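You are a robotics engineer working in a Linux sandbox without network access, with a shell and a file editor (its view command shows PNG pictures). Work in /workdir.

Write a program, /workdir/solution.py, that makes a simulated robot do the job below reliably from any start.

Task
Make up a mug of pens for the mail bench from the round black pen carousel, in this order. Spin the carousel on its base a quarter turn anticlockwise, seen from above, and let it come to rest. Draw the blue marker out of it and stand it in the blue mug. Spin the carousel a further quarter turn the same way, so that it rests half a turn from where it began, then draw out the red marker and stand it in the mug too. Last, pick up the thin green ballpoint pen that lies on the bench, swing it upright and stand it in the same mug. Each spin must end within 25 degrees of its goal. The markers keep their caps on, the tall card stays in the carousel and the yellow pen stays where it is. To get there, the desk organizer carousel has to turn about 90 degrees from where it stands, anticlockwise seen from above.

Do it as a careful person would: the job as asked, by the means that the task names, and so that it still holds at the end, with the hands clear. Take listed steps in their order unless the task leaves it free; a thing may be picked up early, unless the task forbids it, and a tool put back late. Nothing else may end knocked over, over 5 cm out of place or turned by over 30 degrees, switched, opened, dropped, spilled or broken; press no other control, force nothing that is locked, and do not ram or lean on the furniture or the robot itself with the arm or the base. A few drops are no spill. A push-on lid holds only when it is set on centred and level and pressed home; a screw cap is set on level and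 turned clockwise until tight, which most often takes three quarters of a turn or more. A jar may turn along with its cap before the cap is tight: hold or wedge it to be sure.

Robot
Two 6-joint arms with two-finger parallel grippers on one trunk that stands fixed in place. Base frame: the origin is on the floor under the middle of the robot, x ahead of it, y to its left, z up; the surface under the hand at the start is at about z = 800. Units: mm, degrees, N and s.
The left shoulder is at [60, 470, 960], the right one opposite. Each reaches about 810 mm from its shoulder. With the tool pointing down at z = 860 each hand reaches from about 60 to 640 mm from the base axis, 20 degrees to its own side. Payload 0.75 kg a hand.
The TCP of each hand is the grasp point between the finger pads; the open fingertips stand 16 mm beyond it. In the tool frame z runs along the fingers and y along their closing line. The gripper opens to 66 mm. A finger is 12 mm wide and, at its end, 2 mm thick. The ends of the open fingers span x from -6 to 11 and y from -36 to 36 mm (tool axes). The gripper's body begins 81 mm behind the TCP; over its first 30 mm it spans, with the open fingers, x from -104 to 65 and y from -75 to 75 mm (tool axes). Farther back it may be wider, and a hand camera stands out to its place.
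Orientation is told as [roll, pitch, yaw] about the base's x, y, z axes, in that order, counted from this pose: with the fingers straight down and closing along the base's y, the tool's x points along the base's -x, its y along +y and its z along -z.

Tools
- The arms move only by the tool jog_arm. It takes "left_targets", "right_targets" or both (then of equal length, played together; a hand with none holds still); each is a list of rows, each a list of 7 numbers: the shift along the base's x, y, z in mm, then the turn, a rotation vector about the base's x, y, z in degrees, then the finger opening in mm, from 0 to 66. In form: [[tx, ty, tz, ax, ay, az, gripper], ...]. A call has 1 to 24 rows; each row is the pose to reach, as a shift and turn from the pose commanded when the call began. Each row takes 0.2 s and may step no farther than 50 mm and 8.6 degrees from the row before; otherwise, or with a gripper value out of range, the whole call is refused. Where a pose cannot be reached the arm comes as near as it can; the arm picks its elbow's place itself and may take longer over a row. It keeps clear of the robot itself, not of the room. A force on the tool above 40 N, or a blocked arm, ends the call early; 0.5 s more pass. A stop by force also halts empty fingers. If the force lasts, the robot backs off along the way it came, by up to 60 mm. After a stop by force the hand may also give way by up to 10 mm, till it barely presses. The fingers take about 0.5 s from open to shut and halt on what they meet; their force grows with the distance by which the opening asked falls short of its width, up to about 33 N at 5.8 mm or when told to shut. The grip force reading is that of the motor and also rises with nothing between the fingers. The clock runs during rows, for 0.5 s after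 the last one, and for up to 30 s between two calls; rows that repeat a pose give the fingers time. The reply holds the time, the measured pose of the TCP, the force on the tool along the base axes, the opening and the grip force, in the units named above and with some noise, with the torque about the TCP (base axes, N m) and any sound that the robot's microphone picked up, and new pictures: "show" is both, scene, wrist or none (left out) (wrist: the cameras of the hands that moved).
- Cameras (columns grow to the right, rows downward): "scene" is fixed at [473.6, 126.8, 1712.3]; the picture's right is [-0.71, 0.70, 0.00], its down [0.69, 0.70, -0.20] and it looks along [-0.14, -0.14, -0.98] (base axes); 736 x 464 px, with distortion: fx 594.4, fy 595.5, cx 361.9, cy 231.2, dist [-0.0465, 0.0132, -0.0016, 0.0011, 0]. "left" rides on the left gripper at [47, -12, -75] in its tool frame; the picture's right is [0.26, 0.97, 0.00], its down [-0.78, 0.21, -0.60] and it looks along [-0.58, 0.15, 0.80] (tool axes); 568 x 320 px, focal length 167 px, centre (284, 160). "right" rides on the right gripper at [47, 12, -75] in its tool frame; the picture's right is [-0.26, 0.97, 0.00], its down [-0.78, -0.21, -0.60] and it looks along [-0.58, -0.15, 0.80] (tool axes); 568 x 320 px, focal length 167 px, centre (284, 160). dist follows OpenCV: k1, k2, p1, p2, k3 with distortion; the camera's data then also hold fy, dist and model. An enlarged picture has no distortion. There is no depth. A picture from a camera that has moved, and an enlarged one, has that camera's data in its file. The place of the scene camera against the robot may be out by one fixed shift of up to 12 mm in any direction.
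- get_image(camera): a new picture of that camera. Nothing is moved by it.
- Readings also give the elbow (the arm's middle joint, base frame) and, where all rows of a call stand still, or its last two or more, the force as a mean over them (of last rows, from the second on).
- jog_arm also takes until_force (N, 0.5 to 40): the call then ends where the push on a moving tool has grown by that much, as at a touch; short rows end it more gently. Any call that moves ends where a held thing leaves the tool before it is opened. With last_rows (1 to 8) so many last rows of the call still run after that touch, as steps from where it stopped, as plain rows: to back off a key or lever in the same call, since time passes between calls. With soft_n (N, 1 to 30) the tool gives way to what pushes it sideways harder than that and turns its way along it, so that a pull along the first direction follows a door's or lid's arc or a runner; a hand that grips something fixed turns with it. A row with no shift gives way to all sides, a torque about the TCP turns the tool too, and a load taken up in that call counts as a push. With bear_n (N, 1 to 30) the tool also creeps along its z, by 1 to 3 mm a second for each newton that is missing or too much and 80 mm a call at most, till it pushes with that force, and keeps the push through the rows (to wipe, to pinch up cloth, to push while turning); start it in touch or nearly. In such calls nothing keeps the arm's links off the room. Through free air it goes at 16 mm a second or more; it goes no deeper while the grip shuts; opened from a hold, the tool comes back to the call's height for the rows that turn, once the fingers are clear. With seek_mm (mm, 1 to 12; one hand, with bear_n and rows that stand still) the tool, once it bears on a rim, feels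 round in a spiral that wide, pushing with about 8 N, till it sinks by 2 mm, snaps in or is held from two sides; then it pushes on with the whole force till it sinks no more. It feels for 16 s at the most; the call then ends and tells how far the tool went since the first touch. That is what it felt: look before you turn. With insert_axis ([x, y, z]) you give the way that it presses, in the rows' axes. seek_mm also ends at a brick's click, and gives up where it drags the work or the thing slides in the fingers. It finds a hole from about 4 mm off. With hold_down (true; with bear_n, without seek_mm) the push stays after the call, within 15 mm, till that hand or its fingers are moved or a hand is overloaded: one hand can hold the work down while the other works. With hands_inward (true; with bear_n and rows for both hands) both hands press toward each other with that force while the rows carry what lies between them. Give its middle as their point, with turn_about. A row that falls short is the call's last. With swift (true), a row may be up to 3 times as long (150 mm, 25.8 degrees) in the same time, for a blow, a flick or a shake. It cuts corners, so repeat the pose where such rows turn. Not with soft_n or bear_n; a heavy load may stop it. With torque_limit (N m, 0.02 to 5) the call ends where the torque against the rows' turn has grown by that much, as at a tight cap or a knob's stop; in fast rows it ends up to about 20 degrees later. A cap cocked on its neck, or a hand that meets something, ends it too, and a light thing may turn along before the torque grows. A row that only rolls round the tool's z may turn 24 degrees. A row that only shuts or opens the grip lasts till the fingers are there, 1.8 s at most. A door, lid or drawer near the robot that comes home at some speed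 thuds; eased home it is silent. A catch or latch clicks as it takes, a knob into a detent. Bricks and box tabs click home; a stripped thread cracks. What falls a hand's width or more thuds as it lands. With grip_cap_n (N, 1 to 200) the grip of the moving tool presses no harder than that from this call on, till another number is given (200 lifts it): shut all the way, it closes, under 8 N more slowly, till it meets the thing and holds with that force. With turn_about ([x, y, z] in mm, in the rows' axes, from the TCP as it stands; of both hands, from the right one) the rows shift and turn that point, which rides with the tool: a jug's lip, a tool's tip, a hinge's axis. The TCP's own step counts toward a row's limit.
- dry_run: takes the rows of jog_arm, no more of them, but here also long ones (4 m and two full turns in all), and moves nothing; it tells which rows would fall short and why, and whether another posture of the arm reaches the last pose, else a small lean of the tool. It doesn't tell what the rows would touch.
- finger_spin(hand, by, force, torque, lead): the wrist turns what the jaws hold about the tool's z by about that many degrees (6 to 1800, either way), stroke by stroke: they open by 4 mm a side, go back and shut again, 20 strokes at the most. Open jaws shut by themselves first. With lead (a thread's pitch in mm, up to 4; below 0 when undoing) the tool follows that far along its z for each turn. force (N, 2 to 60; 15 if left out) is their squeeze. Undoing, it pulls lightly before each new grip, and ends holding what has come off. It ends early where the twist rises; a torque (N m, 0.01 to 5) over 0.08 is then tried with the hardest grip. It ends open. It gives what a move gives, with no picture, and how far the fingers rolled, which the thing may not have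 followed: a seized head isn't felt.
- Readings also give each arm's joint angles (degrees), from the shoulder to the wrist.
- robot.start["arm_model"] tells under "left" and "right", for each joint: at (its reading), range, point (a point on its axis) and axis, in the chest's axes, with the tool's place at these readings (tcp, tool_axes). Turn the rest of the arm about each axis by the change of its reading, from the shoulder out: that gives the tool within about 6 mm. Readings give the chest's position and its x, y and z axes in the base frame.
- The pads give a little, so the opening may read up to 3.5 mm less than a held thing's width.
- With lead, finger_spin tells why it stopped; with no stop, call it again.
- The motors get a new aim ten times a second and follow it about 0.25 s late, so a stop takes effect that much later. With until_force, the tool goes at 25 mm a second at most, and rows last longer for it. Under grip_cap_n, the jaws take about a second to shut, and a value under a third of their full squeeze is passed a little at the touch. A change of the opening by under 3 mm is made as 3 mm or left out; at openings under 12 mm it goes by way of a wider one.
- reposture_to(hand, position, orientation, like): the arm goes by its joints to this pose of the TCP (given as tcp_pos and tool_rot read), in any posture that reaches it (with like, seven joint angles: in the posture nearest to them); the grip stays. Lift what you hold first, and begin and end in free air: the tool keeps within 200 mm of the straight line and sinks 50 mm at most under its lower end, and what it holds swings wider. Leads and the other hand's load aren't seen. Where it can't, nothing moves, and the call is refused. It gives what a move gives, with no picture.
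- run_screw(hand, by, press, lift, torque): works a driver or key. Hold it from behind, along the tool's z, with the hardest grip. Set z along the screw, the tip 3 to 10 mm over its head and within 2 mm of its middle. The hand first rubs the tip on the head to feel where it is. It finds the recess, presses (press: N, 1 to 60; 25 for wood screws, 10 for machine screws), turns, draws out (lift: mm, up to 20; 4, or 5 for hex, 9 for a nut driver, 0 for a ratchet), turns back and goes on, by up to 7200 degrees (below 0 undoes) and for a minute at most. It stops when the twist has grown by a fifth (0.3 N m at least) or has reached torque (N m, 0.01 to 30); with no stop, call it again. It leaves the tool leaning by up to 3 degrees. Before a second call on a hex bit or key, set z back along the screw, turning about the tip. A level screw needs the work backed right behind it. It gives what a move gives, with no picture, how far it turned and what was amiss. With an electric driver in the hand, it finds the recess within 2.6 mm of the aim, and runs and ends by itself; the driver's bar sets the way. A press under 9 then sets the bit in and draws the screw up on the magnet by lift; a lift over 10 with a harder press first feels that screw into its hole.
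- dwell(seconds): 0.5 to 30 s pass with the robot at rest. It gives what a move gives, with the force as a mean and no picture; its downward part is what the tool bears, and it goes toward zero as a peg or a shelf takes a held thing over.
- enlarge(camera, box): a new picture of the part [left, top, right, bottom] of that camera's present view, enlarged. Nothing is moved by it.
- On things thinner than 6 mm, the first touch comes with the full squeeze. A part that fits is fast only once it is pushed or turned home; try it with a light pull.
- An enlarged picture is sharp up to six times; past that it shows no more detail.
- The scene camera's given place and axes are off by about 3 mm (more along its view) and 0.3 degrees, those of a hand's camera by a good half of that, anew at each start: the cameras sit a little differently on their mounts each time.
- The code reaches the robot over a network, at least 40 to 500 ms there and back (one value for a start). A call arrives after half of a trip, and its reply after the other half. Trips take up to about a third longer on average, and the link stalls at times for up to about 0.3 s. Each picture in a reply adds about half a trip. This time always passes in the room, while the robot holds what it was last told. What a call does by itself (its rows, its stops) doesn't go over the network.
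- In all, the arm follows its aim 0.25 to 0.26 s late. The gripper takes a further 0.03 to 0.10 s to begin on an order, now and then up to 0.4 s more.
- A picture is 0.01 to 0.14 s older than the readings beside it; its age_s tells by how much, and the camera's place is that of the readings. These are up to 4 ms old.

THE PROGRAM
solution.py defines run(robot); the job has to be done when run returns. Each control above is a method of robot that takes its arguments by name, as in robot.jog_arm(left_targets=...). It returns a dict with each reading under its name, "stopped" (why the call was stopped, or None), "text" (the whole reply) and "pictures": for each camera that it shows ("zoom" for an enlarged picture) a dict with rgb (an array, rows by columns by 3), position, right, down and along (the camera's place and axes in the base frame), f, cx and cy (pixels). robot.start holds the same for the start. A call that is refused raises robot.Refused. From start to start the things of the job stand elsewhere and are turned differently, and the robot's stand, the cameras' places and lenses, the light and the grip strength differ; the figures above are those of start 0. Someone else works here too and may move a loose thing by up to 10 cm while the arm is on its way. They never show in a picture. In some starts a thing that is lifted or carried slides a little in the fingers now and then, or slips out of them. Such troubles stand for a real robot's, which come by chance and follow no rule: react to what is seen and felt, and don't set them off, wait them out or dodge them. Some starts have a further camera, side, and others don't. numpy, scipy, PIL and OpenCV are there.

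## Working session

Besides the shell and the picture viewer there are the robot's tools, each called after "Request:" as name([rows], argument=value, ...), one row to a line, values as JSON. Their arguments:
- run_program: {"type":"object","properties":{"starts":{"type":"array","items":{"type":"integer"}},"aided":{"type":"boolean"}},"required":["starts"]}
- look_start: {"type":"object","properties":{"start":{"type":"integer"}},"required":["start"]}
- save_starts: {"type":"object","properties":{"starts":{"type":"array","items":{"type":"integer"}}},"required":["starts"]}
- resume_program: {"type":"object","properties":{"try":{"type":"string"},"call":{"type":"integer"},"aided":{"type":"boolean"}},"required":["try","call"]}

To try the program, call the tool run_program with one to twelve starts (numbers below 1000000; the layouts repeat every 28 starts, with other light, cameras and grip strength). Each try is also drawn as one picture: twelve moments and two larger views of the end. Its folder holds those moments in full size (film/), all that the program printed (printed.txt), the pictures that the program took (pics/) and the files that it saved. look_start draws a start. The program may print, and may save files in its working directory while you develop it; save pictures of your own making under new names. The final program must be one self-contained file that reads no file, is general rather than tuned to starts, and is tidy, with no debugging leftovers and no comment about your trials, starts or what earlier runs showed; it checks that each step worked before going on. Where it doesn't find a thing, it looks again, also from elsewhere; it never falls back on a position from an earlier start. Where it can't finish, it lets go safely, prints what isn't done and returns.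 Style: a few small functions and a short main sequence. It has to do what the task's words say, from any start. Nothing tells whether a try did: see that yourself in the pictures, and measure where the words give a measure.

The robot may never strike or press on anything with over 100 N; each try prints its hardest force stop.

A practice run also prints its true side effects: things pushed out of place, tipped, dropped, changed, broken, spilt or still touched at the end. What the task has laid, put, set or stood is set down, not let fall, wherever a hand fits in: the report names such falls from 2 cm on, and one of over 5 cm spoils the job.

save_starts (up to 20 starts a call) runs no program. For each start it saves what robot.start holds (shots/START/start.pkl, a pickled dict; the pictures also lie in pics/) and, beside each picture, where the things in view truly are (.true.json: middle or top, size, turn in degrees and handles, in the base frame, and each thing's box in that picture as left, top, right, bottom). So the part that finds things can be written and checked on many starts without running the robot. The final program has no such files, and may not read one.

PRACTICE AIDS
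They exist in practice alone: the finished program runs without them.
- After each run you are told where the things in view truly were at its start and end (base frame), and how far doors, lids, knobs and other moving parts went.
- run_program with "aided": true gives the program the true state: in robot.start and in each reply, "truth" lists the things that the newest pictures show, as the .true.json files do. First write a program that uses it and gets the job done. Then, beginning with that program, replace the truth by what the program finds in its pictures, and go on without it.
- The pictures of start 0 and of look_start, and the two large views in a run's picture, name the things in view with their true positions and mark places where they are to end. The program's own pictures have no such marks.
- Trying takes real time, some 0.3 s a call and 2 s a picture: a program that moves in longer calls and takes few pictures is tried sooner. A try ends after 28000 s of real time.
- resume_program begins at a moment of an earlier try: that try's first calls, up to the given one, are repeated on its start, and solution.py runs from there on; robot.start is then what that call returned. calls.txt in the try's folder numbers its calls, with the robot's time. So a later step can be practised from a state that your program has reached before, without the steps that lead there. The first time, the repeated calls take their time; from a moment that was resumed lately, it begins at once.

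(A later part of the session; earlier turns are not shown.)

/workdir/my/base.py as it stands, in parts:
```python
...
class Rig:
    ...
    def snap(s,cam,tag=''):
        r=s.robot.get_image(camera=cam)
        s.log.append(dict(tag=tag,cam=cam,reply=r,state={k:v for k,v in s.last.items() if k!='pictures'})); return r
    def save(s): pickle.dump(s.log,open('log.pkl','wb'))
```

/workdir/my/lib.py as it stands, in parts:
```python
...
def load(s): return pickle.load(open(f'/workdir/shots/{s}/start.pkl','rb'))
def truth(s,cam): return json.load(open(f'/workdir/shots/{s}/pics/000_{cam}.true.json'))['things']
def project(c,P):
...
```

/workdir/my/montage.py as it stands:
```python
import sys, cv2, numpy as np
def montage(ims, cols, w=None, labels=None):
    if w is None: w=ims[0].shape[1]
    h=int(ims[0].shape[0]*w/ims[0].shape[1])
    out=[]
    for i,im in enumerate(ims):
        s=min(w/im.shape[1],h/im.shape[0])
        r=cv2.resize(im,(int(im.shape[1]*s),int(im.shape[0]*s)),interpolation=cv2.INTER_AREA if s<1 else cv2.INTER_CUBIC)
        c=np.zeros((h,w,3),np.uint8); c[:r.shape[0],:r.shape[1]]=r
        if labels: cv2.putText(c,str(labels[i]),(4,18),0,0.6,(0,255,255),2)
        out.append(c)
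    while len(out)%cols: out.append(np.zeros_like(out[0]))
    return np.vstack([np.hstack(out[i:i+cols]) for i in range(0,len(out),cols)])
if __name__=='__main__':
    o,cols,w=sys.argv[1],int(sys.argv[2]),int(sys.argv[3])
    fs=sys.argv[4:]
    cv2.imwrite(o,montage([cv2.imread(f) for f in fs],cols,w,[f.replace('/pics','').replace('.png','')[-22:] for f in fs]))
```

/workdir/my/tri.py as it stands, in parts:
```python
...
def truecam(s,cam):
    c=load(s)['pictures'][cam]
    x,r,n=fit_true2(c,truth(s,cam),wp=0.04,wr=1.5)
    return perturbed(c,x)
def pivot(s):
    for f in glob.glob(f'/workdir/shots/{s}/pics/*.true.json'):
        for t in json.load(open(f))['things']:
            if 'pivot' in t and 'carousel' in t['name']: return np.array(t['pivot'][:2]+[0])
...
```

```bash
cd /workdir; grep -v "rate chart" runs/005_start0/printed.txt | cut -c1-150 | head -82; python3 - <<'E'
import sys; sys.path.insert(0,'my')
from lib import *
from montage import montage
L=pickle.load(open('runs/005_start0/log.pkl','rb'))
sel=[l for l in L if l['cam']!='scene']
ims=[l['reply']['pictures'][l['cam']]['rgb'][::-1,::-1,::-1] for l in sel]
print([i.shape for i in ims if i.shape[0]!=320])
cv2.imwrite('my/a.png',montage(ims,4,480,[l['tag'] for l in sel]))
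E
```

```text
  at left [ 250  330 1100] err [-0.3  0.   0.5] [-0.   0.7  0.1] n 0 J [37.1, -29.0, 0.0, 110.1, -0.8, 89.5, 7.1]
  at right [ 357.   33. 1032.] err [ 1.2 -3.7  0.7] [-0.3  0.1  0.4] n 0 J [73.3, 28.2, 0.0, 70.0, -52.4, 63.6, 79.5]
  at right [ 445.   48. 1032.] err [ 0.8  0.  -7.6] [-0.6  0.4 -0. ] n 3 J [65.0, 41.4, 0.0, 48.6, -46.9, 63.3, 66.5]
angle [0.0]
0 angle [0.0] [-2.  1.  0.] [-0.8, -2.4, -9.3] [-39.8, 66.3, 61.1]
15 angle [11.2] [0. 2. 9.] [12.3, 24.6, 4.7] [-37.3, 59.6, 58.8]
30 angle [30.0] [ 0. -2.  5.] [9.5, 20.1, 3.6] [-35.2, 51.0, 55.0]
45 angle [45.8] [-0.  0.  1.] [10.3, 19.0, 2.9] [-32.4, 44.0, 48.8]
60 angle [62.3] [ 1. -0.  0.] [11.1, 16.6, 2.2] [-26.0, 38.6, 37.7]
75 angle [75.1] [-1. -1.  1.] [11.7, 15.1, 2.9] [-17.3, 34.3, 24.4]
90 angle [90.7] [-0. -2.  1.] [5.1, 7.4, 1.3] [-5.2, 32.2, 7.8]
angle [90.7]
angle [90.7]
     marker pen [439.0, 29.0, 914.0] tilt 0 yaw -89.0 [826.0, 1002.0]
     marker pen [620.0, 1.0, 914.0] tilt 0 yaw -89.0 [826.0, 1002.0]
     marker cap [439.0, 29.0, 1001.0] tilt 0 yaw -89.0 [976.0, 1026.0]
     marker cap [620.0, 1.0, 1001.0] tilt 0 yaw -89.0 [976.0, 1026.0]
  at right [ 250  -30 1030] err [-1.5  0.5  0.5] [ 0.  -0.2  0.1] n 1 J [66.1, 0.2, 0.0, 104.6, 3.2, 35.2, -5.0]
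  at left [ 386.   59. 1135.] err [-1.3  4.  -0.7] [ 0.1 -0.3 -0.3] n 0 J [61.6, 1.4, 0.0, 93.3, -46.6, 39.4, 56.3]
  at left [ 386.   59. 1055.] err [ 1.2 -0.2 -0.7] [-0.1 -0.2  0. ] n 1 J [61.7, 5.5, 0.0, 103.9, -64.0, 31.1, 77.7]
  at left [ 439.   29. 1020.] err [-0.1 -0.6 -0.5] [ 0.4  0.1 -0. ] n 1 J [57.4, 17.0, 0.0, 94.4, -64.7, 26.7, 76.9]
gap 17.6 33.1
     marker pen [433.0, 17.0, 915.0] tilt 0 yaw -93.0 [827.0, 1004.0]
     marker pen [620.0, 1.0, 914.0] tilt 0 yaw -89.0 [826.0, 1002.0]
     marker cap [432.0, 17.0, 1003.0] tilt 0 yaw -93.0 [978.0, 1028.0]
     marker cap [620.0, 1.0, 1001.0] tilt 0 yaw -89.0 [976.0, 1026.0]
  at left [ 439.   29. 1210.] err [ 1.  -1.6 -1.3] [ 0.1  0.1 -0.2] n 0 J [57.3, 14.8, 0.0, 60.8, -30.8, 52.0, 34.9]
     marker pen [438.0, 19.0, 1107.0] tilt 1 yaw -92.0 [1019.0, 1195.0]
     marker pen [620.0, 1.0, 914.0] tilt 0 yaw -89.0 [826.0, 1002.0]
     marker cap [436.0, 19.0, 1194.0] tilt 1 yaw -92.0 [1169.0, 1219.0]
     marker cap [620.0, 1.0, 1001.0] tilt 0 yaw -89.0 [976.0, 1026.0]
  at left [ 423.  220. 1200.] err [-0.3  0.2  1.2] [-0.2  0.  -0. ] n 1 J [47.6, -10.6, 0.0, 91.0, -36.2, 56.9, 49.3]
  at left [ 423.  220. 1105.] err [-1.6  0.7  0.5] [-0.1 -0.1 -0.1] n 2 J [47.7, -11.0, 0.0, 109.8, -46.7, 43.0, 65.2]
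want foot [404.14145662 212.45734724 912.        ] centre [412.68185177 215.87409138 999.51792679] cap [ 421.12519698  219.2520089  1086.04133169]
     marker pen [410.0, 207.0, 1002.0] tilt 5 yaw -72.0 [913.0, 1090.0]
     marker pen [620.0, 1.0, 914.0] tilt 0 yaw -89.0 [826.0, 1002.0]
     marker cap [417.0, 211.0, 1088.0] tilt 5 yaw -72.0 [1063.0, 1114.0]
     marker cap [620.0, 1.0, 1001.0] tilt 0 yaw -89.0 [976.0, 1026.0]
  at left [ 423.  220. 1003.] err [ 1.   0.  -0.6] [-0.2 -0.1  0.1] n 1 J [47.4, -4.1, 0.0, 123.3, -69.8, 31.8, 93.9]
want centre [412.68185177 215.87409138 897.51792679] [0.4, 0.4, 5.8]
     marker pen [408.0, 205.0, 895.0] tilt 7 yaw -72.0 [807.0, 984.0]
     marker pen [620.0, 1.0, 914.0] tilt 0 yaw -89.0 [826.0, 1002.0]
     marker cap [417.0, 209.0, 982.0] tilt 7 yaw -72.0 [956.0, 1008.0]
     marker cap [620.0, 1.0, 1001.0] tilt 0 yaw -89.0 [976.0, 1026.0]
     marker pen [412.0, 213.0, 886.0] tilt 32 yaw -102.0 [805.0, 968.0]
     marker pen [620.0, 1.0, 914.0] tilt 0 yaw -89.0 [826.0, 1002.0]
     marker cap [455.0, 230.0, 961.0] tilt 32 yaw -102.0 [932.0, 989.0]
     marker cap [620.0, 1.0, 1001.0] tilt 0 yaw -89.0 [976.0, 1026.0]
     marker pen [412.0, 213.0, 886.0] tilt 32 yaw -102.0 [805.0, 968.0]
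     marker pen [620.0, 1.0, 914.0] tilt 0 yaw -89.0 [826.0, 1002.0]
     marker cap [455.0, 230.0, 961.0] tilt 32 yaw -102.0 [932.0, 989.0]
     marker cap [620.0, 1.0, 1001.0] tilt 0 yaw -89.0 [976.0, 1026.0]
  at right [ 392. -163. 1033.] err [-1.1 -0.4  0.1] [-0.   0.1 -0. ] n 1 J [45.4, -6.5, 0.0, 113.9, -12.5, 28.6, 17.0]
  at right [ 464. -109. 1033.] err [ 0.2  0.1 -0.1] [ 0.  -0.4 -0.1] n 1 J [43.6, 9.8, 0.0, 94.1, -9.3, 31.4, 12.5]
angle [90.7]
90 angle [90.7] [-1.  1.  1.] [-13.6, -12.0, -5.3] [-7.5, 32.1, 9.9]
105 angle [106.3] [ 0. -0. -0.] [-16.1, -9.4, -5.2] [6.0, 33.8, -7.7]
120 angle [121.6] [ 1.  0. -2.] [-16.1, -10.7, -5.8] [14.0, 35.9, -20.1]
135 angle [135.1] [-1. -0.  1.] [-18.5, -9.1, -4.8] [21.4, 40.2, -30.0]
150 angle [151.1] [ 2.  1. -2.] [-21.0, -10.9, -6.1] [24.1, 46.0, -35.6]
165 angle [165.3] [-0.  0. -1.] [-24.6, -12.6, -7.0] [27.6, 52.0, -40.4]
180 angle [179.2] [ 0. -1.  0.] [-28.5, -14.0, -7.4] [30.2, 56.7, -43.9]
angle [179.2]
angle [179.2]
     marker pen [412.0, 213.0, 886.0] tilt 32 yaw -102.0 [805.0, 968.0]
     marker pen [501.0, 61.0, 914.0] tilt 0 yaw -1.0 [826.0, 1002.0]
     marker cap [501.0, 61.0, 1001.0] tilt 0 yaw -1.0 [976.0, 1026.0]
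     marker cap [455.0, 230.0, 961.0] tilt 32 yaw -102.0 [932.0, 989.0]
  at right [ 250  -30 1030] err [-0.6 -1.3  5.4] [ 0.7 -0.3  0.2] n 2 J [65.7, -0.5, 0.0, 104.8, 4.1, 35.1, -6.1]
  at left [ 457.  102. 1135.] err [-3.3  2.8  2.2] [-0.3 -0.2  0.2] n 0 J [42.9, 0.8, 0.0, 93.7, -0.4, 25.1, 0.5]
  at left [ 457.  102. 1055.] err [-0.4  0.3 -0.5] [-0.1 -0.1  0. ] n 1 J [42.9, 4.8, 0.0, 104.7, -0.6, 10.5, 0.6]
  at left [ 501.   61. 1020.] err [ 0.6 -0.7  0.3] [-0.2 -0.1 -0. ] n 1 J [42.8, 17.9, 0.0, 93.1, 0.8, 8.9, -0.8]
gap 17.4 33.3
     marker pen [412.0, 213.0, 886.0] tilt 32 yaw -102.0 [805.0, 968.0]
     marker pen [499.0, 59.0, 914.0] tilt 2 yaw -1.0 [826.0, 1003.0]
     marker cap [497.0, 57.0, 1001.0] tilt 2 yaw -1.0 [976.0, 1027.0]
     marker cap [455.0, 230.0, 961.0] tilt 32 yaw -102.0 [932.0, 989.0]
  at left [ 501.   61. 1210.] err [ 2.9 -2.2 -1.3] [0.2 0.1 0.2] n 0 J [42.9, 16.6, 0.0, 58.1, -0.5, 45.4, 0.4]
     marker pen [412.0, 213.0, 886.0] tilt 32 yaw -102.0 [805.0, 968.0]
     marker pen [500.0, 59.0, 1102.0] tilt 2 yaw 0.0 [1014.0, 1191.0]
     marker cap [498.0, 56.0, 1189.0] tilt 2 yaw 0.0 [1164.0, 1215.0]
     marker cap [455.0, 230.0, 961.0] tilt 32 yaw -102.0 [932.0, 989.0]
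[]
```

View /workdir/my/a.png

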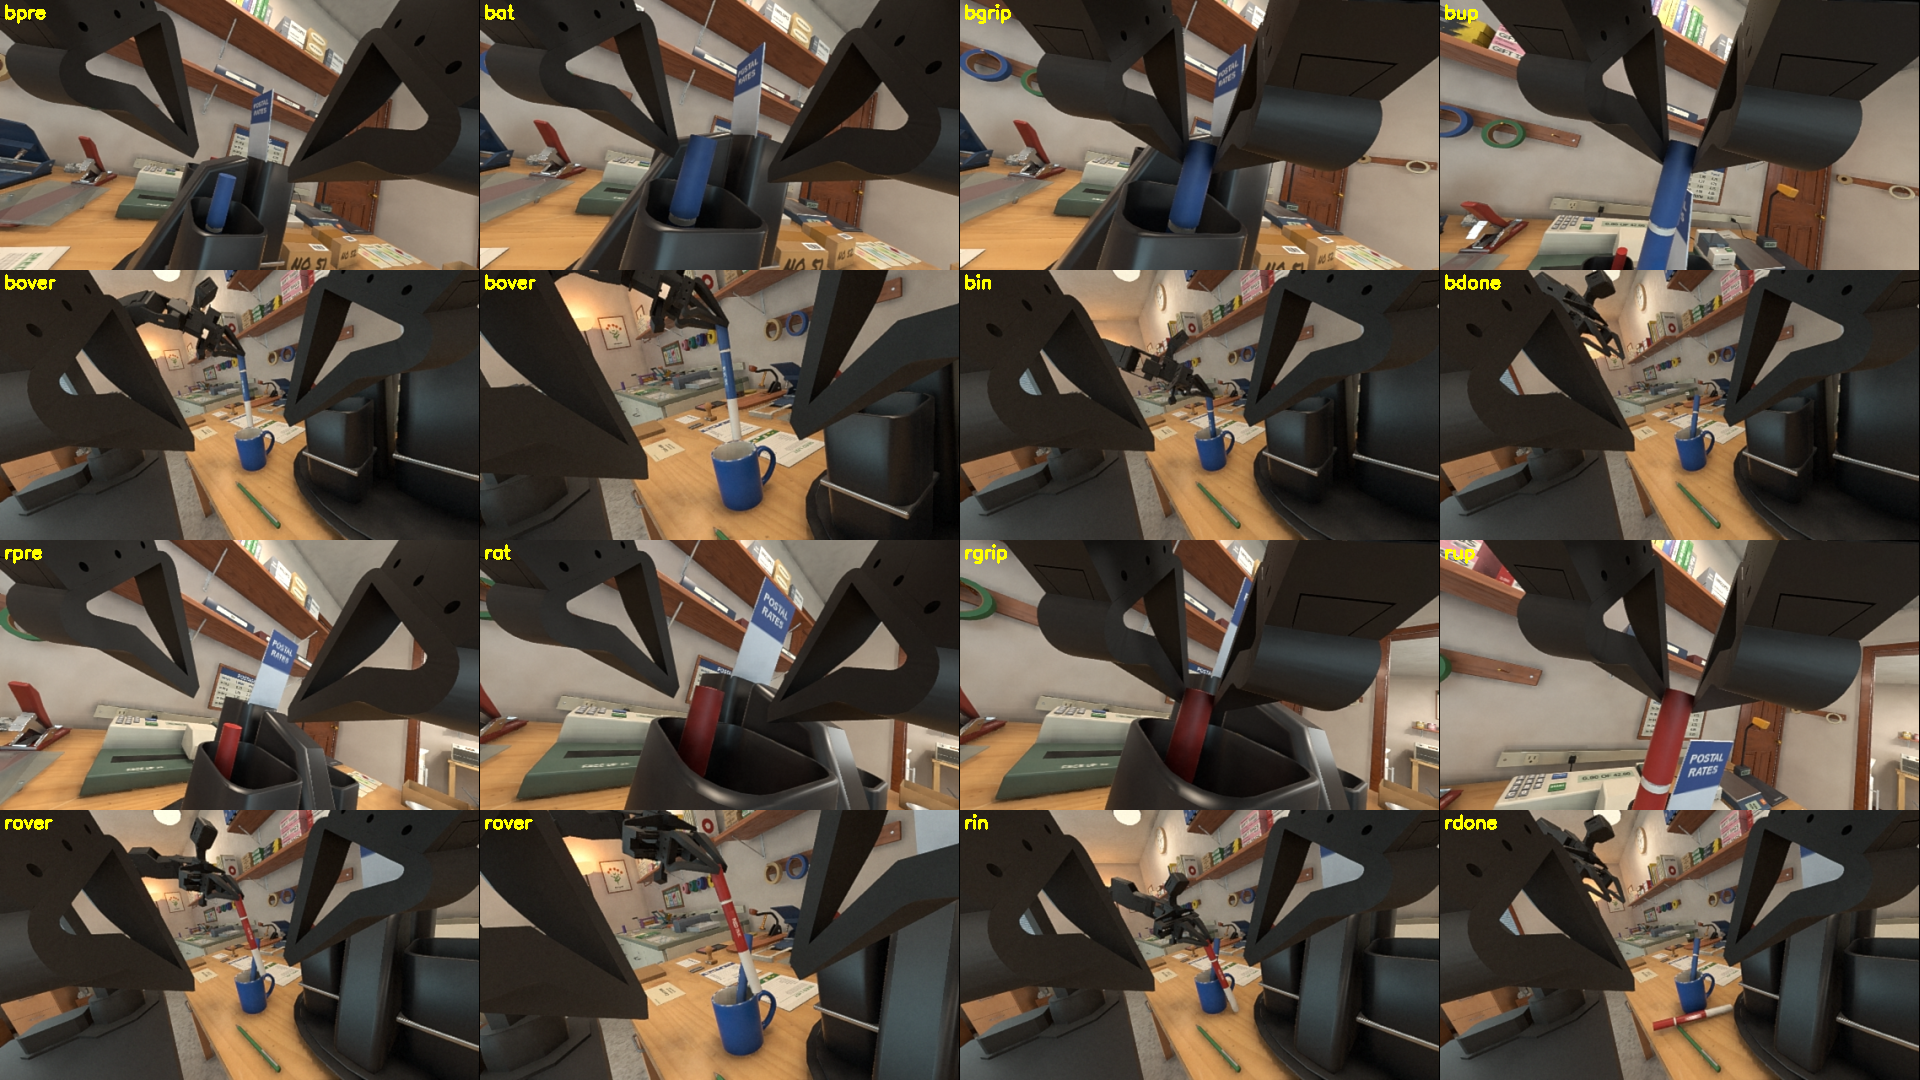

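```bash
cd /workdir; python3 - <<'E'
import sys; sys.path.insert(0,'my')
from lib import *
L=pickle.load(open('runs/005_start0/log.pkl','rb'))
for l in L:
    if l['cam']=='zoom' or l['tag']=='bover': print(l['reply']['text'][:200],{k:(v if k!='rgb' else v.shape) for k,v in l['reply']['pictures'][l['cam']].items()})
E
cat > my/p3.py <<'E'
def run(robot):
    g=Rig(robot)
    from itertools import count
    def zoom(cam,P,tag,pic):
        R=np.array([pic['right'],pic['down'],pic['along']]); q=(np.array(P)-pic['position'])@R.T; uv=q[:,:2]/q[:,2:]*pic['f']+[pic['cx'],pic['cy']]
        box=[int(v) for v in np.r_[uv.min(0)-12,uv.max(0)+12]]
        try:
            r=robot.enlarge(camera=cam,box=box); g.log.append(dict(tag=tag,cam='zoom',reply=r)); print(box,r['text'],r['pictures']['zoom']['f'],r['pictures']['zoom']['rgb'].shape)
        except robot.Refused as e: print(box,e)
    pic=g.snap('right')['pictures']['right']
    zoom('right',[[286,187,821],[450,120,810]],'red',pic)
    zoom('right',[[315,43,805],[315,183,805]],'pen',pic)
    zoom('right',[[393,208,800],[393,208,900]],'mug',pic)
    zoom('right',[[455,229,990],[412,213,886]],'blue',pic)
    pic=g.snap('scene')['pictures']['scene']
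    zoom('scene',[[270,187,821],[450,120,810],[315,43,805]],'red',pic)
    zoom('scene',[[393,208,800],[455,229,990],[350,208,900]],'mug',pic)
    for box in ([0,0,736,464],[-50,-50,100,100],[300,200,310,210],[100,0,200,464]):
        try: r=robot.enlarge(camera='scene',box=box); print(box,r['text'],{k:(v if k!='rgb' else v.shape) for k,v in r['pictures']['zoom'].items()})
        except robot.Refused as e: print(box,e)
    g.save()
E
cat my/base.py my/p3.py > solution.py
```

```text
taken {'position': array([ 207. , -102.9, 1057.1]), 'right': array([-0.8343,  0.5271,  0.1616]), 'down': array([0.2636, 0.1241, 0.9566]), 'along': array([ 0.484 ,  0.8408, -0.2425]), 'f': 167.1, 'cx': 284.0, 'cy': 160.0, 'age_s': 0.11, 'rgb': (320, 568, 3)}
1.60 times; it has an f, cx and cy of its own {'position': array([ 207. , -102.9, 1057.1]), 'right': array([-0.8343,  0.527 ,  0.1616]), 'down': array([0.2636, 0.1241, 0.9566]), 'along': array([ 0.484 ,  0.8408, -0.2425]), 'f': 267.4, 'cx': 284.0, 'cy': 160.0, 'age_s': 0.093, 'rgb': (320, 568, 3)}
1.60 times; it has an f, cx and cy of its own {'position': array([ 208.3, -105.5, 1061.1]), 'right': array([-0.8354,  0.5236,  0.1675]), 'down': array([0.2627, 0.1127, 0.9583]), 'along': array([ 0.4828,  0.8446, -0.2316]), 'f': 267.4, 'cx': 284.0, 'cy': 160.0, 'age_s': 0.085, 'rgb': (320, 568, 3)}
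```

Request:
resume_program(try="005_start0", call=95, aided=true)

```text
start 0: the program ran to its end; ended at 157 s after 12 calls; force stops 0; side effects: none; picture: runs/006_start0/film.png
truly, at the start (base frame, mm): desk organizer carousel middle [558.0, -31.0, 900.0], turned to 0.0 degrees (shut 0.0, open 360.0); marker pen middle [590.0, 60.0, 914.0], turned -180.0 degrees; mug top [393.0, 208.0, 807.0], turned -16.0 degrees; marker pen middle [560.0, -120.0, 914.0], turned -180.0 degrees; ballpoint pen middle [315.0, 113.0, 805.0], turned 91.0 degrees; rate chart middle [499.0, -30.0, 999.0], turned 90.0 degrees; ballpoint pen middle [297.0, -105.0, 805.0], turned -180.0 degrees; marker cap middle [560.0, -120.0, 1001.0], turned -180.0 degrees; mug middle [410.0, 203.0, 847.0], turned -16.0 degrees; desk organizer middle [530.0, -30.0, 810.0], turned 90.0 degrees; marker cap middle [590.0, 60.0, 1001.0], turned -180.0 degrees; parcel middle [600.0, -290.0, 830.0], turned -94.0 degrees; envelope middle [370.0, -500.0, 801.0], turned 90.0 degrees; clipped report middle [590.0, 310.0, 801.0], turned -180.0 degrees
truly, at the end (base frame, mm): desk organizer carousel middle [502.0, -29.0, 900.0], turned to 179.2 degrees (shut 0.0, open 360.0); marker pen middle [412.0, 213.0, 886.0], turned -101.0 degrees; mug top [393.0, 208.0, 807.0], turned -16.0 degrees; marker pen middle [367.0, 154.0, 815.0], turned 61.0 degrees; ballpoint pen middle [315.0, 113.0, 805.0], turned 91.0 degrees; ballpoint pen middle [297.0, -105.0, 805.0], turned -180.0 degrees; marker cap middle [455.0, 229.0, 961.0], turned -101.0 degrees; marker cap middle [286.0, 187.0, 821.0], turned 61.0 degrees; rate chart middle [562.0, -30.0, 999.0], turned -91.0 degrees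; mug middle [410.0, 203.0, 847.0], turned -16.0 degrees; desk organizer middle [530.0, -30.0, 810.0], turned 90.0 degrees
truly, parts that move: desk organizer carousel turns from 0 (shut) to 360 (open) degrees: 0 at the start, 0 to 179.2 on the way, 179.2 at the end; postage meter ink cover turns from 0 (shut) to 100 (open) degrees: -0 at the start, -0 to -0 on the way, -0 at the end; postage meter start key slides from 0 (shut) to 3 (open) mm: -0 at the start, -0 to -0 on the way, -0 at the end; postage meter funds key slides from 0 (shut) to 3 (open) mm: -0 at the start, -0 to -0 on the way, -0 at the end
[214, 61, 319, 102] 5.41 times; it has an f, cx and cy of its own 904.1 (320, 568, 3)
[233, 6, 304, 84] 4.10 times; it has an f, cx and cy of its own 685.6 (320, 568, 3)
[258, 80, 288, 141] 5.25 times; it has an f, cx and cy of its own 876.7 (320, 568, 3)
[254, 115, 282, 185] 4.57 times; it has an f, cx and cy of its own 764.0 (320, 568, 3)
[357, 225, 498, 347] 3.77 times; it has an f, cx and cy of its own 2239.2 (461, 736, 3)
[422, 315, 481, 413] 4.66 times; it has an f, cx and cy of its own 2767.4 (461, 736, 3)
[0, 0, 736, 464] 0.97 times; it has an f, cx and cy of its own {'position': array([ 473.6,  126.8, 1712.3]), 'right': array([-0.7093,  0.705 ,  0.    ]), 'down': array([ 0.6913,  0.6955, -0.1959]), 'along': array([-0.1381, -0.1389, -0.9806]), 'f': 577.8, 'cx': 363.0, 'cy': 228.6, 'age_s': 0.079, 'rgb': (461, 736, 3)}
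[-50, -50, 100, 100] -50 is not a number from 0 to 736
[300, 200, 310, 210] 15.35 times; it has an f, cx and cy of its own {'position': array([ 473.6,  126.8, 1712.3]), 'right': array([-0.7093,  0.705 ,  0.    ]), 'down': array([ 0.6913,  0.6955, -0.1959]), 'along': array([-0.1381, -0.1389, -0.9806]), 'f': 9124.6, 'cx': 1242.1, 'cy': 632.2, 'age_s': 0.105, 'rgb': (461, 736, 3)}
[100, 0, 200, 464] 0.98 times; it has an f, cx and cy of its own {'position': array([ 473.6,  126.8, 1712.3]), 'right': array([-0.7093,  0.705 ,  0.    ]), 'down': array([ 0.6913,  0.6955, -0.1959]), 'along': array([-0.1381, -0.1389, -0.9806]), 'f': 581.9, 'cx': 375.4, 'cy': 228.9, 'age_s': 0.101, 'rgb': (461, 736, 3)}
```

```bash
cd /workdir; python3 - <<'E'
import sys; sys.path.insert(0,'my')
from lib import *
from montage import montage
L=pickle.load(open('runs/006_start0/log.pkl','rb'))
sel=[l for l in L if l['cam']=='zoom']
cv2.imwrite('my/a.png',montage([l['reply']['pictures']['zoom']['rgb'][...,::-1] for l in sel],3,568,[l['tag'] for l in sel]))
E
```

```text
(no output)
```

View /workdir/my/a.png

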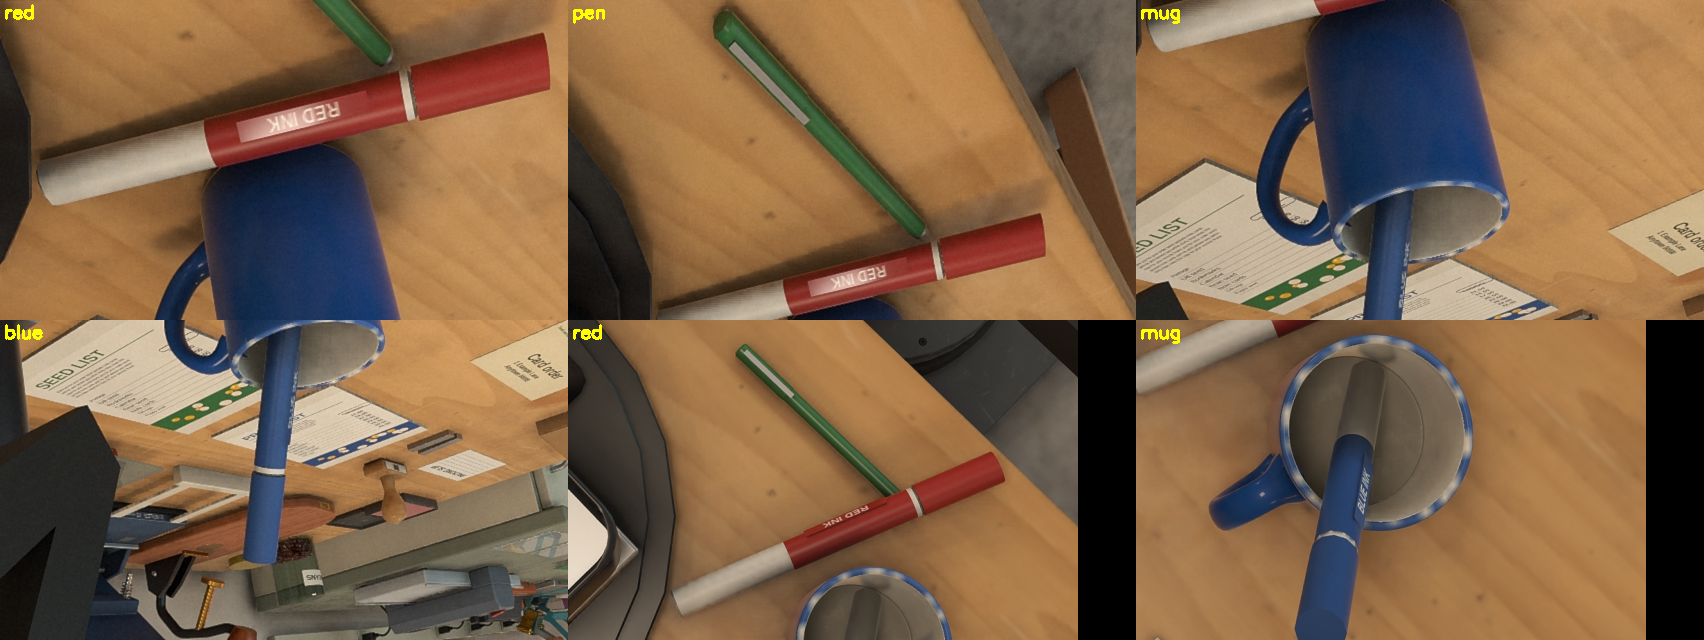

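```bash
cd /workdir; cat > my/stats.py <<'E'
import sys; sys.path.insert(0,'my')
from tri import *
np.set_printoptions(precision=2,suppress=True,linewidth=170)
rows={}
for s in range(40):
  d=load(s); P0=pivot(s)
  th=[t for c in d['pictures'] for t in truth(s,c)]
  mug=[t for t in th if t['name']=='mug' and 'handles' in t][0]; mc=np.array(mug['centre'])-17.5*np.array([np.cos(np.radians(mug['yaw'])),np.sin(np.radians(mug['yaw'])),0])
  pen=max([t for t in th if t['name']=='ballpoint pen'],key=lambda t:t['centre'][1])
  u=np.array([np.cos(np.radians(pen['yaw'])),np.sin(np.radians(pen['yaw'])),0])
  for cam in('scene','side'):
    if cam not in d['pictures']: continue
    c=truecam(s,cam); im=c['rgb'].astype(float)
    e=c['position']-mc; e[2]=0; e/=np.linalg.norm(e)
    pts={'bluecap':[P0+[60,90,z] for z in(1005,1015,1022)],'redcap':[P0+[30,-90,z] for z in(1010,1015,1022)],'mugwall':[mc+39*e+[0,0,z] for z in(-20,0,20)],'mouth':[mc+[a,0,48] for a in(-10,0,10)],
     'pen':[pen['centre']+u*a for a in(10,25,40)],'wood':[P0+[-150,y,800] for y in(-200,-260,420)]+[P0+[50,195,800],P0+[90,180,800]],'base':[P0+[157*np.cos(a),157*np.sin(a),820] for a in(1.5,2,2.3)],'card':[P0+[-19,y,1075] for y in(-15,0,15)],'cardtop':[P0+[-11,y,1125] for y in(-15,0,15)],'parcel':[P0+[70,y,860] for y in(-215,-230,-245)]}
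    for k,P in pts.items():
        uv=np.round(project(c,np.array(P))-0.5).astype(int); ok=(uv[:,0]>=0)&(uv[:,1]>=0)&(uv[:,0]<im.shape[1])&(uv[:,1]<im.shape[0])
        if ok.any(): rows.setdefault(k,[]).append(np.median(im[uv[ok,1],uv[ok,0]],0))
for k,v in rows.items():
    v=np.array(v)+6; a=np.log(v[:,0]/v[:,1]); b=np.log(v[:,2]/v[:,1])
    q=[3,15,50,85,97]
    print(k.ljust(8),'lnR/G',np.percentile(a,q),'lnB/G',np.percentile(b,q),'V',np.percentile(v.max(1),q).astype(int))
E
python3 my/stats.py
```

```text
bluecap  lnR/G [-0.39 -0.29 -0.18 -0.11 -0.07] lnB/G [0.21 0.24 0.29 0.41 0.45] V [ 81 100 140 158 184]
redcap   lnR/G [0.57 0.8  0.91 1.15 1.31] lnB/G [-0.2  -0.17 -0.12 -0.08 -0.05] V [ 72  95 156 184 216]
mugwall  lnR/G [-0.5  -0.28 -0.02  0.18  0.27] lnB/G [-0.17 -0.    0.25  0.45  0.56] V [ 57  67  91 124 140]
mouth    lnR/G [0.04 0.07 0.1  0.14 0.15] lnB/G [-0.2  -0.18 -0.14 -0.1  -0.07] V [ 81  90 114 137 154]
pen      lnR/G [-0.35 -0.3  -0.21 -0.01  0.08] lnB/G [-0.76 -0.61 -0.48 -0.37 -0.11] V [ 53  76  98 133 158]
wood     lnR/G [0.12 0.24 0.28 0.32 0.33] lnB/G [-0.51 -0.47 -0.43 -0.38 -0.28] V [112 171 194 217 256]
base     lnR/G [-0.03  0.02  0.06  0.11  0.14] lnB/G [-0.14 -0.12 -0.06  0.    0.02] V [ 37  44  59 119 149]
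card     lnR/G [-0.1  -0.08 -0.03  0.08  0.11] lnB/G [-0.09 -0.06  0.01  0.07  0.1 ] V [ 89  94 164 195 236]
cardtop  lnR/G [-0.13 -0.1  -0.06 -0.02  0.08] lnB/G [0.   0.02 0.07 0.31 0.36] V [ 49  55 167 202 239]
parcel   lnR/G [0.12 0.24 0.34 0.38 0.41] lnB/G [-0.69 -0.67 -0.62 -0.19 -0.  ] V [ 23  82 145 166 210]
```

```bash
cd /workdir; cat > my/core_a.py <<'E'
"""Make up a mug of pens from the pen carousel.

The right hand spins the carousel and lends its camera, the left hand carries the pens.
Things are found by fitting their outlines to the colours in the pictures.
Lengths are in mm and angles in degrees, in the robot's base frame.
"""
from collections import namedtuple

import cv2
import numpy as np
from scipy.spatial.transform import Rotation

RNG = np.random.default_rng(0)
UP = np.array([0.0, 0.0, 1.0])
BENCH = 800.0

# A shape is a stack of coloured bands, measured from its top. A band with a lid has a top face of its colour.
Band = namedtuple("Band", "colour start end radius lid")
Shape = namedtuple("Shape", "name length radius bands")
BLUE = Shape("blue marker", 200, 8.5, (Band("blue", 0, 50, 9.5, True), Band("blue", 53, 130, 8.5, False)))
RED = Shape("red marker", 200, 8.5, (Band("red", 0, 50, 9.5, True), Band("red", 53, 130, 8.5, False)))
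GREEN = Shape("green pen", 140, 5, (Band("green", 0, 128, 5, True),))
MUG = Shape("mug", 95, 39, (Band("blue", 1, 90, 39, False), Band("not wood", 0, 90, 39, True)))
BASE = Shape("carousel", 20, 165, (Band("not wood", 0, 20, 164, True),))
MUG_FLOOR, MUG_BORE, MUG_FLOOR_RADIUS = BENCH + 7, 35.0, 32.0

# The carousel in its own frame, whose x axis runs from the card's cup to the fin between the markers' cups.
Cup = namedtuple("Cup", "x y rim")
PLATE, CUP_HALF = BENCH + 26, 40.0
CARD_CUP = Cup(-60, 0, BENCH + 254)
CUPS = {BLUE: Cup(45, 75, BENCH + 176), RED: Cup(45, -75, BENCH + 196)}
SEATS = {BLUE: (60, 90, PLATE), RED: (30, -90, PLATE)}


class GiveUp(Exception):
    """The job cannot go on."""


# ---------------------------------------------------------------- geometry

def unit(v):
    return v / np.maximum(np.linalg.norm(v, axis=-1, keepdims=True), 1e-9)


def dot(a, b):
    return np.sum(a * b, axis=-1)


def level(azimuth):
    """Level unit vectors at these azimuths."""
    a = np.radians(azimuth)
    return np.stack([np.cos(a), np.sin(a), np.zeros_like(a)], -1)


def azimuth_of(v):
    return np.degrees(np.arctan2(v[..., 1], v[..., 0]))


def wrap(angle):
    return (angle + 180) % 360 - 180


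def turn(angle):
    """Rotation matrices about the vertical."""
    return Rotation.from_rotvec(np.multiply.outer(angle, UP), degrees=True).as_matrix()


class Rod(namedtuple("Rod", "shape foot up")):
    """A round thing, or an array of guesses at one: the middle of its foot and its axis."""

    def point(self, below_top):
        return self.foot + (self.shape.length - below_top) * self.up

    def moved(self, axes, shift):
        return Rod(self.shape, self.foot @ axes.T + shift, self.up @ axes.T)


def evolve(score, guesses, rounds=30, keep=40):
    """The best parameters that differential evolution finds from these guesses, and their score."""
    scores = np.concatenate([score(part) for part in np.array_split(guesses, 1 + len(guesses) // 1000)])
    for _ in range(rounds):
        best = np.argsort(-scores)[:keep]
        guesses, scores = guesses[best], scores[best]
        a, b, c = RNG.integers(len(best), size=(3, 6 * keep))
        children = guesses[a] + RNG.uniform(0.1, 1.0, (len(a), 1)) * (guesses[b] - guesses[c])
        guesses, scores = np.r_[guesses, children], np.r_[scores, score(children)]
    return guesses[scores.argmax()], scores.max()


# ---------------------------------------------------------------- seeing

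def colour_maps(rgb):
    """For each colour of interest, how surely each pixel has it (0 to 1)."""
    def ramp(value, low, high):
        return np.clip((value - low) / (high - low), 0, 1)

    r, g, b = np.log(cv2.GaussianBlur(rgb.astype(np.float32), (0, 0), 0.7) + 6).transpose(2, 0, 1)
    not_wood = ramp(b - r, -0.55, -0.3)
    bright = ramp(g - float(np.percentile(g, 85)), -0.8, -0.4)
    blue = ramp(b - r, 0.0, 0.4) * ramp(b - g, 0.03, 0.18)
    return {"blue": blue,
            "red": ramp(r + b - 2 * g, 0.15, 0.55) * ramp(r - g, 0.3, 0.6),
            "green": ramp(g - r, -0.1, 0.2) * ramp(g - b, 0.05, 0.25),
            "not wood": not_wood,
            "black": not_wood * (1 - bright) * (1 - blue),
            "card": np.maximum(not_wood * bright, blue)}


class View:
    """An undistorted picture with its camera."""

    def __init__(self, picture):
        self.eye = np.array(picture["position"], float)
        self.axes = np.array([picture["right"], picture["down"], picture["along"]], float)
        self.focal, self.centre = picture["f"], np.array([picture["cx"], picture["cy"]])
        self.size = np.array(picture["rgb"].shape[1::-1])
        self.maps = colour_maps(picture["rgb"])

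    def corrected(self, axes, shift):
        """Move the camera by a rigid motion."""
        self.eye, self.axes = axes @ self.eye + shift, self.axes @ axes.T
        return self

    def pixels(self, points):
        seen = (points - self.eye) @ self.axes.T
        return self.centre + self.focal * seen[..., :2] / np.maximum(seen[..., 2:], 1.0)

    def colour_at(self, colour, pixels):
        grid = np.clip(pixels - 0.5, -9, 9999).astype(np.float32).reshape(len(pixels), -1, 2)
        return cv2.remap(self.maps[colour], grid, None, cv2.INTER_LINEAR).reshape(pixels.shape[:-1])


def outline(rods, band, eye):
    """For each rod, a closed line of points round what the eye sees of a band."""
    to_eye = eye - rods.point(band.start)
    height = dot(to_eye, rods.up)[:, None]
    across = to_eye - height * rods.up + 1e-6
    edge = np.arccos(np.minimum(band.radius / np.linalg.norm(across, axis=1, keepdims=True), 1))
    arc, side = np.linspace(-1, 1, 11), np.linspace(0, 1, 12)[1:-1]
    upper = np.where(band.lid & (height > 0), -np.pi - (np.pi - edge) * arc, edge * arc)
    angle = np.hstack([upper, edge + 0 * side, -edge * arc, -edge + 0 * side])[..., None]
    below = band.start + (band.end - band.start) * np.r_[0 * arc, side, 1 + 0 * arc, 1 - side]
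    front, up = unit(across)[:, None], rods.up[:, None]
    return (rods.foot[:, None] + (rods.shape.length - below)[:, None] * up
            + band.radius * (np.cos(angle) * front + np.sin(angle) * np.cross(up, front)))


def likeness(view, rods):
    """How well each rod's outline parts its colours from what lies around them (1 at best)."""
    total = length = 0
    for band in rods.shape.bands:
        line = view.pixels(outline(rods, band, view.eye))
        step = np.roll(line, -1, 1) - np.roll(line, 1, 1)
        weight = np.linalg.norm(step, axis=-1)
        inward = unit(step[..., ::-1] * [-1, 1])
        wide = max(0.5 * view.focal * min(band.radius, 25) / np.median(np.linalg.norm(rods.foot - view.eye, axis=1)), 2)
        for offset in np.geomspace(1, wide, 3):
            contrast = (view.colour_at(band.colour, line + offset * inward)
                        - view.colour_at(band.colour, line - offset * inward))
            total, length = total + dot(contrast, weight), length + weight.sum(1)
    return total / length


def fit(views, guesses, trust=0.004):
    """The rod that fits the views best, within the spread of the guesses, and its likeness."""
    start = np.c_[guesses.foot, 100 * guesses.up]
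    mean, firmness = start.mean(0), np.linalg.pinv(np.cov(start.T), 1e-8)

    def seen(p):
        return np.mean([likeness(view, Rod(guesses.shape, p[:, :3], unit(p[:, 3:]))) for view in views], 0)

    best, _ = evolve(lambda p: seen(p) - trust * dot((p - mean) @ firmness, p - mean), start)
    return Rod(guesses.shape, best[:3], unit(best[3:])), seen(best[None])[0]


def guesses_near(rod, shift, tilt, count=3000):
    """Guesses spread round a rod's top by shift and round its axis by tilt."""
    up = unit(rod.up + np.radians(tilt) * RNG.normal(size=(count, 3)))
    return Rod(rod.shape, rod.point(0) + shift * RNG.normal(size=(count, 3)) - rod.shape.length * up, up)


def guesses_standing(shape, low, high, count=4000):
    """Guesses at an upright thing anywhere on a patch of the bench."""
    return Rod(shape, RNG.uniform([*low, BENCH], [*high, BENCH], (count, 3)), np.tile(UP, (count, 1)))


def guesses_lying(shape, view, low, high):
    """Guesses at a pen lying anywhere on a patch of the bench, along which the view shows its colour."""
    height = BENCH + shape.radius
    up = level(RNG.uniform(0, 360, (16, 30000)))
    foot = RNG.uniform([*low, height], [*high, height], up.shape) - shape.length / 2 * up
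    rods = Rod(shape, foot, up)
    hits = sum(view.colour_at(shape.bands[0].colour, view.pixels(rods.point(s))) for s in (10, 40, 70, 95, 120))
    best = np.argsort(-hits.ravel())[:4000]
    return Rod(shape, foot.reshape(-1, 3)[best], up.reshape(-1, 3)[best])


def guesses_leaning(shape, floor, rim, radius, count=6000):
    """Guesses at a pen that stands in a cup, upright or leaning."""
    low, high = radius * np.sqrt(RNG.uniform(size=(2, count, 1))) * level(RNG.uniform(0, 360, (2, count)))
    return Rod(shape, floor + low, unit(high - low + (rim - floor[2]) * UP))


def carousel_angle(view, pivot, markers):
    """The carousel's angle by its card, its cups and the caps of the markers in it, and how well they fit."""
    angles = np.arange(0.0, 360.0)
    axes = turn(angles)

    def share(colour, points):
        return view.colour_at(colour, view.pixels(np.array(points) @ axes.transpose(0, 2, 1) + pivot)).mean(1)

    def card(ys):
        return [(-22 + 0.16 * z, y, CARD_CUP.rim + z) for z in range(10, 115, 8) for y in ys]

    rims = [(cup.x + 34 * u, cup.y + 34 * v, cup.rim - z) for cup in (CARD_CUP, *CUPS.values())
            for u in (-1, 0, 1) for v in (-1, 0, 1) if u or v for z in (4, 20)]
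    score = share("black", rims) + share("card", card((-31, -15, 0, 15, 31))) - 0.5 * share("card", card((-42, 42)))
    for shape in markers:
        x, y, z = SEATS[shape]
        cap = [(x + u, y + v, z + shape.length - w) for u in (-6, 0, 6) for v in (-6, 0, 6) for w in (2, 10, 20)]
        score = score + share(shape.bands[0].colour, cap)
    return angles[score.argmax()], score.max()
E
cat > my/test_a.py <<'E'
import sys,time; sys.path.insert(0,'my')
import lib; from tri import pivot
from core_a import *
np.set_printoptions(precision=1,suppress=True,linewidth=170)
def undist(c):
    K=np.array([[c['f'],0,c['cx']-.5],[0,c['fy'],c['cy']-.5],[0,0,1]]); K2=K.copy(); K2[1,1]=c['f']
    d=dict(c); d['rgb']=cv2.undistort(c['rgb'],K,np.array(c['dist']),None,K2); return d
for s in range(int(sys.argv[1]),int(sys.argv[2])):
  d=lib.load(s); P0=pivot(s)
  th=[t for c in d['pictures'] for t in lib.truth(s,c)]
  mug=[t for t in th if t['name']=='mug' and 'handles' in t][0]; mc=np.array(mug['centre'])-17.5*level(mug['yaw'])
  pen=max([t for t in th if t['name']=='ballpoint pen'],key=lambda t:t['centre'][1])
  for cam in('scene',):
    if cam not in d['pictures']: continue
    t0=time.time(); v=View(undist(d['pictures'][cam]))
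    b,sb=fit([v],guesses_standing(BASE,(350,-300),(750,300)))
    a,sa=carousel_angle(v,b.foot*[1,1,0],(BLUE,RED))
    m,sm=fit([v],guesses_standing(MUG,(200,-50),(700,550)))
    p,sp=fit([v],guesses_lying(GREEN,v,(200,-200),(620,480)))
    print(s,cam,'base',(b.foot-P0)[:2],f'{sb:.2f} ang {wrap(a):.0f} {sa:.2f} mug',(m.foot-mc)[:2],f'{sm:.2f} pen',(p.point(70)-pen['centre'])[:2],f"{wrap(azimuth_of(p.up)-pen['yaw']):.0f} {sp:.2f}",f'{time.time()-t0:.1f}s')
E
export OMP_NUM_THREADS=1 OPENBLAS_NUM_THREADS=1; (python3 my/test_a.py 0 20 > my/o1.txt &  python3 my/test_a.py 20 40 > my/o2.txt; wait); cat my/o1.txt my/o2.txt
```

```text
0 scene base [-0.2 -1.5] 0.84 ang 0 3.26 mug [-2.4  2.8] 0.36 pen [-2.8 -1.6] 180 0.44 0.6s
1 scene base [-0.4 -5.2] 0.68 ang 0 3.30 mug [-3.  -0.4] 0.46 pen [-2.2 -0.5] -180 0.62 0.5s
2 scene base [25.  -4.8] 0.48 ang 4 2.32 mug [10.7  1.5] 0.58 pen [28.8 -0.3] 0 0.50 0.5s
3 scene base [-4.4 -4.6] 0.30 ang 1 3.10 mug [-9.7 -2.4] 0.59 pen [-8.1  0.7] 179 0.47 0.5s
4 scene base [ 0.9 -2.5] 0.48 ang 1 3.19 mug [-1.5  3.1] 0.50 pen [-1.6  3. ] 180 0.52 0.5s
5 scene base [1.1 2.8] 0.47 ang 0 3.32 mug [-1.4  7.5] 0.55 pen [0.7 7.7] 180 0.53 0.5s
6 scene base [-0.1 -7.5] 0.38 ang 0 3.40 mug [-5.9 -1.2] 0.50 pen [-3.5 -5.4] 180 0.65 0.5s
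7 scene base [-4.8 -5.8] 0.69 ang -2 3.41 mug [-3.  -5.9] 0.42 pen [-5.3 -2.6] 180 0.51 0.5s
8 scene base [-0.2  0.6] 0.46 ang 0 3.14 mug [-3.   3.9] 0.52 pen [284.8 347.7] 94 0.40 0.5s
9 scene base [ -6.7 -10. ] 0.61 ang 1 3.60 mug [-2.5 -8.3] 0.38 pen [317.8 293.9] 112 0.43 0.5s
10 scene base [0.5 6. ] 0.35 ang 2 3.19 mug [-6.9  8.9] 0.49 pen [-7.6  6.4] 180 0.50 0.5s
11 scene base [-6.1 -0.3] 0.68 ang 1 2.87 mug [-5.4  4.2] 0.41 pen [-3.7  7.8] -179 0.51 0.5s
12 scene base [-0.1 -5.4] 0.65 ang 0 2.92 mug [-4.5  0.5] 0.42 pen [-4.  -5.9] -180 0.51 0.5s
13 scene base [ 0.7 -2. ] 0.76 ang -1 3.51 mug [-0.3  1.1] 0.32 pen [-1.1 -7.1] -179 0.38 0.5s
14 scene base [-2.9  0.8] 0.53 ang 0 3.46 mug [-7.8  3.2] 0.52 pen [-4.3  4.8] -180 0.57 0.5s
15 scene base [-5.4 -2.3] 0.70 ang 0 3.49 mug [-8.6 -3.8] 0.35 pen [-7.8 -2.3] 180 0.61 0.5s
16 scene base [ 3.4 -1.7] 0.72 ang -3 3.54 mug [ 2.2 -0.6] 0.42 pen [18.5  5. ] -0 0.62 0.5s
17 scene base [1.3 2.8] 0.43 ang 1 3.33 mug [-1.2  7. ] 0.63 pen [ 2.2 24.1] -0 0.53 0.5s
18 scene base [ 3.3 -4.4] 0.63 ang 1 2.94 mug [ 4.2 -0.8] 0.44 pen [6.3 2.9] 180 0.58 0.5s
19 scene base [-5.6  1.9] 0.63 ang -1 2.96 mug [-9.2  4.2] 0.58 pen [-11.3  18.8] 0 0.52 0.5s
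20 scene base [-2.9 -4.1] 0.62 ang 1 3.41 mug [-3.3  0.5] 0.50 pen [-0.9 -4.5] 180 0.55 0.6s
21 scene base [ 1.7 -4.5] 0.66 ang 0 2.86 mug [-0.8 -0.8] 0.45 pen [-10.2 -14.1] -1 0.70 0.5s
22 scene base [-5.7  0.7] 0.47 ang 0 3.21 mug [-8.6  1.8] 0.49 pen [-5.9 -0.9] -179 0.55 0.5s
23 scene base [ -5.1 -16.1] 0.55 ang 1 3.08 mug [-6.2 -5.1] 0.57 pen [-3.8  1.4] -179 0.31 0.5s
24 scene base [ 1.8 -7.8] 0.62 ang -1 3.16 mug [-2.6 -3.7] 0.46 pen [243.1 225.7] -91 0.41 0.5s
25 scene base [-0.2  2.8] 0.55 ang 4 3.04 mug [-8.   6.5] 0.53 pen [-15.6  20.4] 0 0.53 0.5s
26 scene base [-0.9 -2.2] 0.67 ang -2 3.43 mug [-0.  3.] 0.40 pen [260.6 243.9] -83 0.40 0.5s
27 scene base [-4.7 -2.9] 0.63 ang -1 3.40 mug [-6.   2.4] 0.47 pen [-6.1  2.9] 179 0.66 0.5s
28 scene base [ 4.1 -2.7] 0.72 ang -2 3.52 mug [-0.4 -3.8] 0.40 pen [267.3 252.6] -91 0.44 0.5s
29 scene base [ 3.1 -3.4] 0.73 ang -1 3.32 mug [-79.2 -68.9] 0.57 pen [ 0.4 -5.7] 180 0.56 0.5s
30 scene base [  0.1 -11.2] 0.71 ang 0 3.62 mug [ 2.8 -8. ] 0.42 pen [249.8 189.1] 177 0.42 0.5s
31 scene base [-4.1  3.2] 0.84 ang -1 3.33 mug [-4.3  6.7] 0.40 pen [-5.7 -0.4] 180 0.61 0.5s
32 scene base [ 2.5 -5.6] 0.56 ang 2 3.01 mug [-1.3 -0.3] 0.48 pen [-0.2 -1.4] 180 0.59 0.5s
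33 scene base [14.7 -5.3] 0.44 ang 0 3.01 mug [3.1 0.2] 0.63 pen [2.9 0.2] 180 0.62 0.5s
34 scene base [-2.5 -2.1] 0.50 ang -1 3.16 mug [-5.   3.9] 0.44 pen [-3.  -5.4] 179 0.53 0.5s
35 scene base [8.4 3.7] 0.54 ang 3 2.24 mug [-1.5  9.1] 0.56 pen [-3.1  1.3] 179 0.57 0.5s
36 scene base [ 1.1 -1.2] 0.68 ang -1 3.56 mug [0.7 1.2] 0.36 pen [ 1.5 11. ] 0 0.60 0.5s
37 scene base [-0.1 -7.4] 0.75 ang 0 3.31 mug [-2.8 -2.8] 0.36 pen [-3.6 -9.2] 179 0.66 0.5s
38 scene base [ 2.8 -2.3] 0.78 ang 0 3.27 mug [-1.  -0.1] 0.45 pen [34.5 -2.5] -180 0.38 0.5s
39 scene base [-6.3  3.1] 0.50 ang 0 3.42 mug [-7.   5.3] 0.41 pen [-5.9  8.2] 180 0.57 0.5s
```

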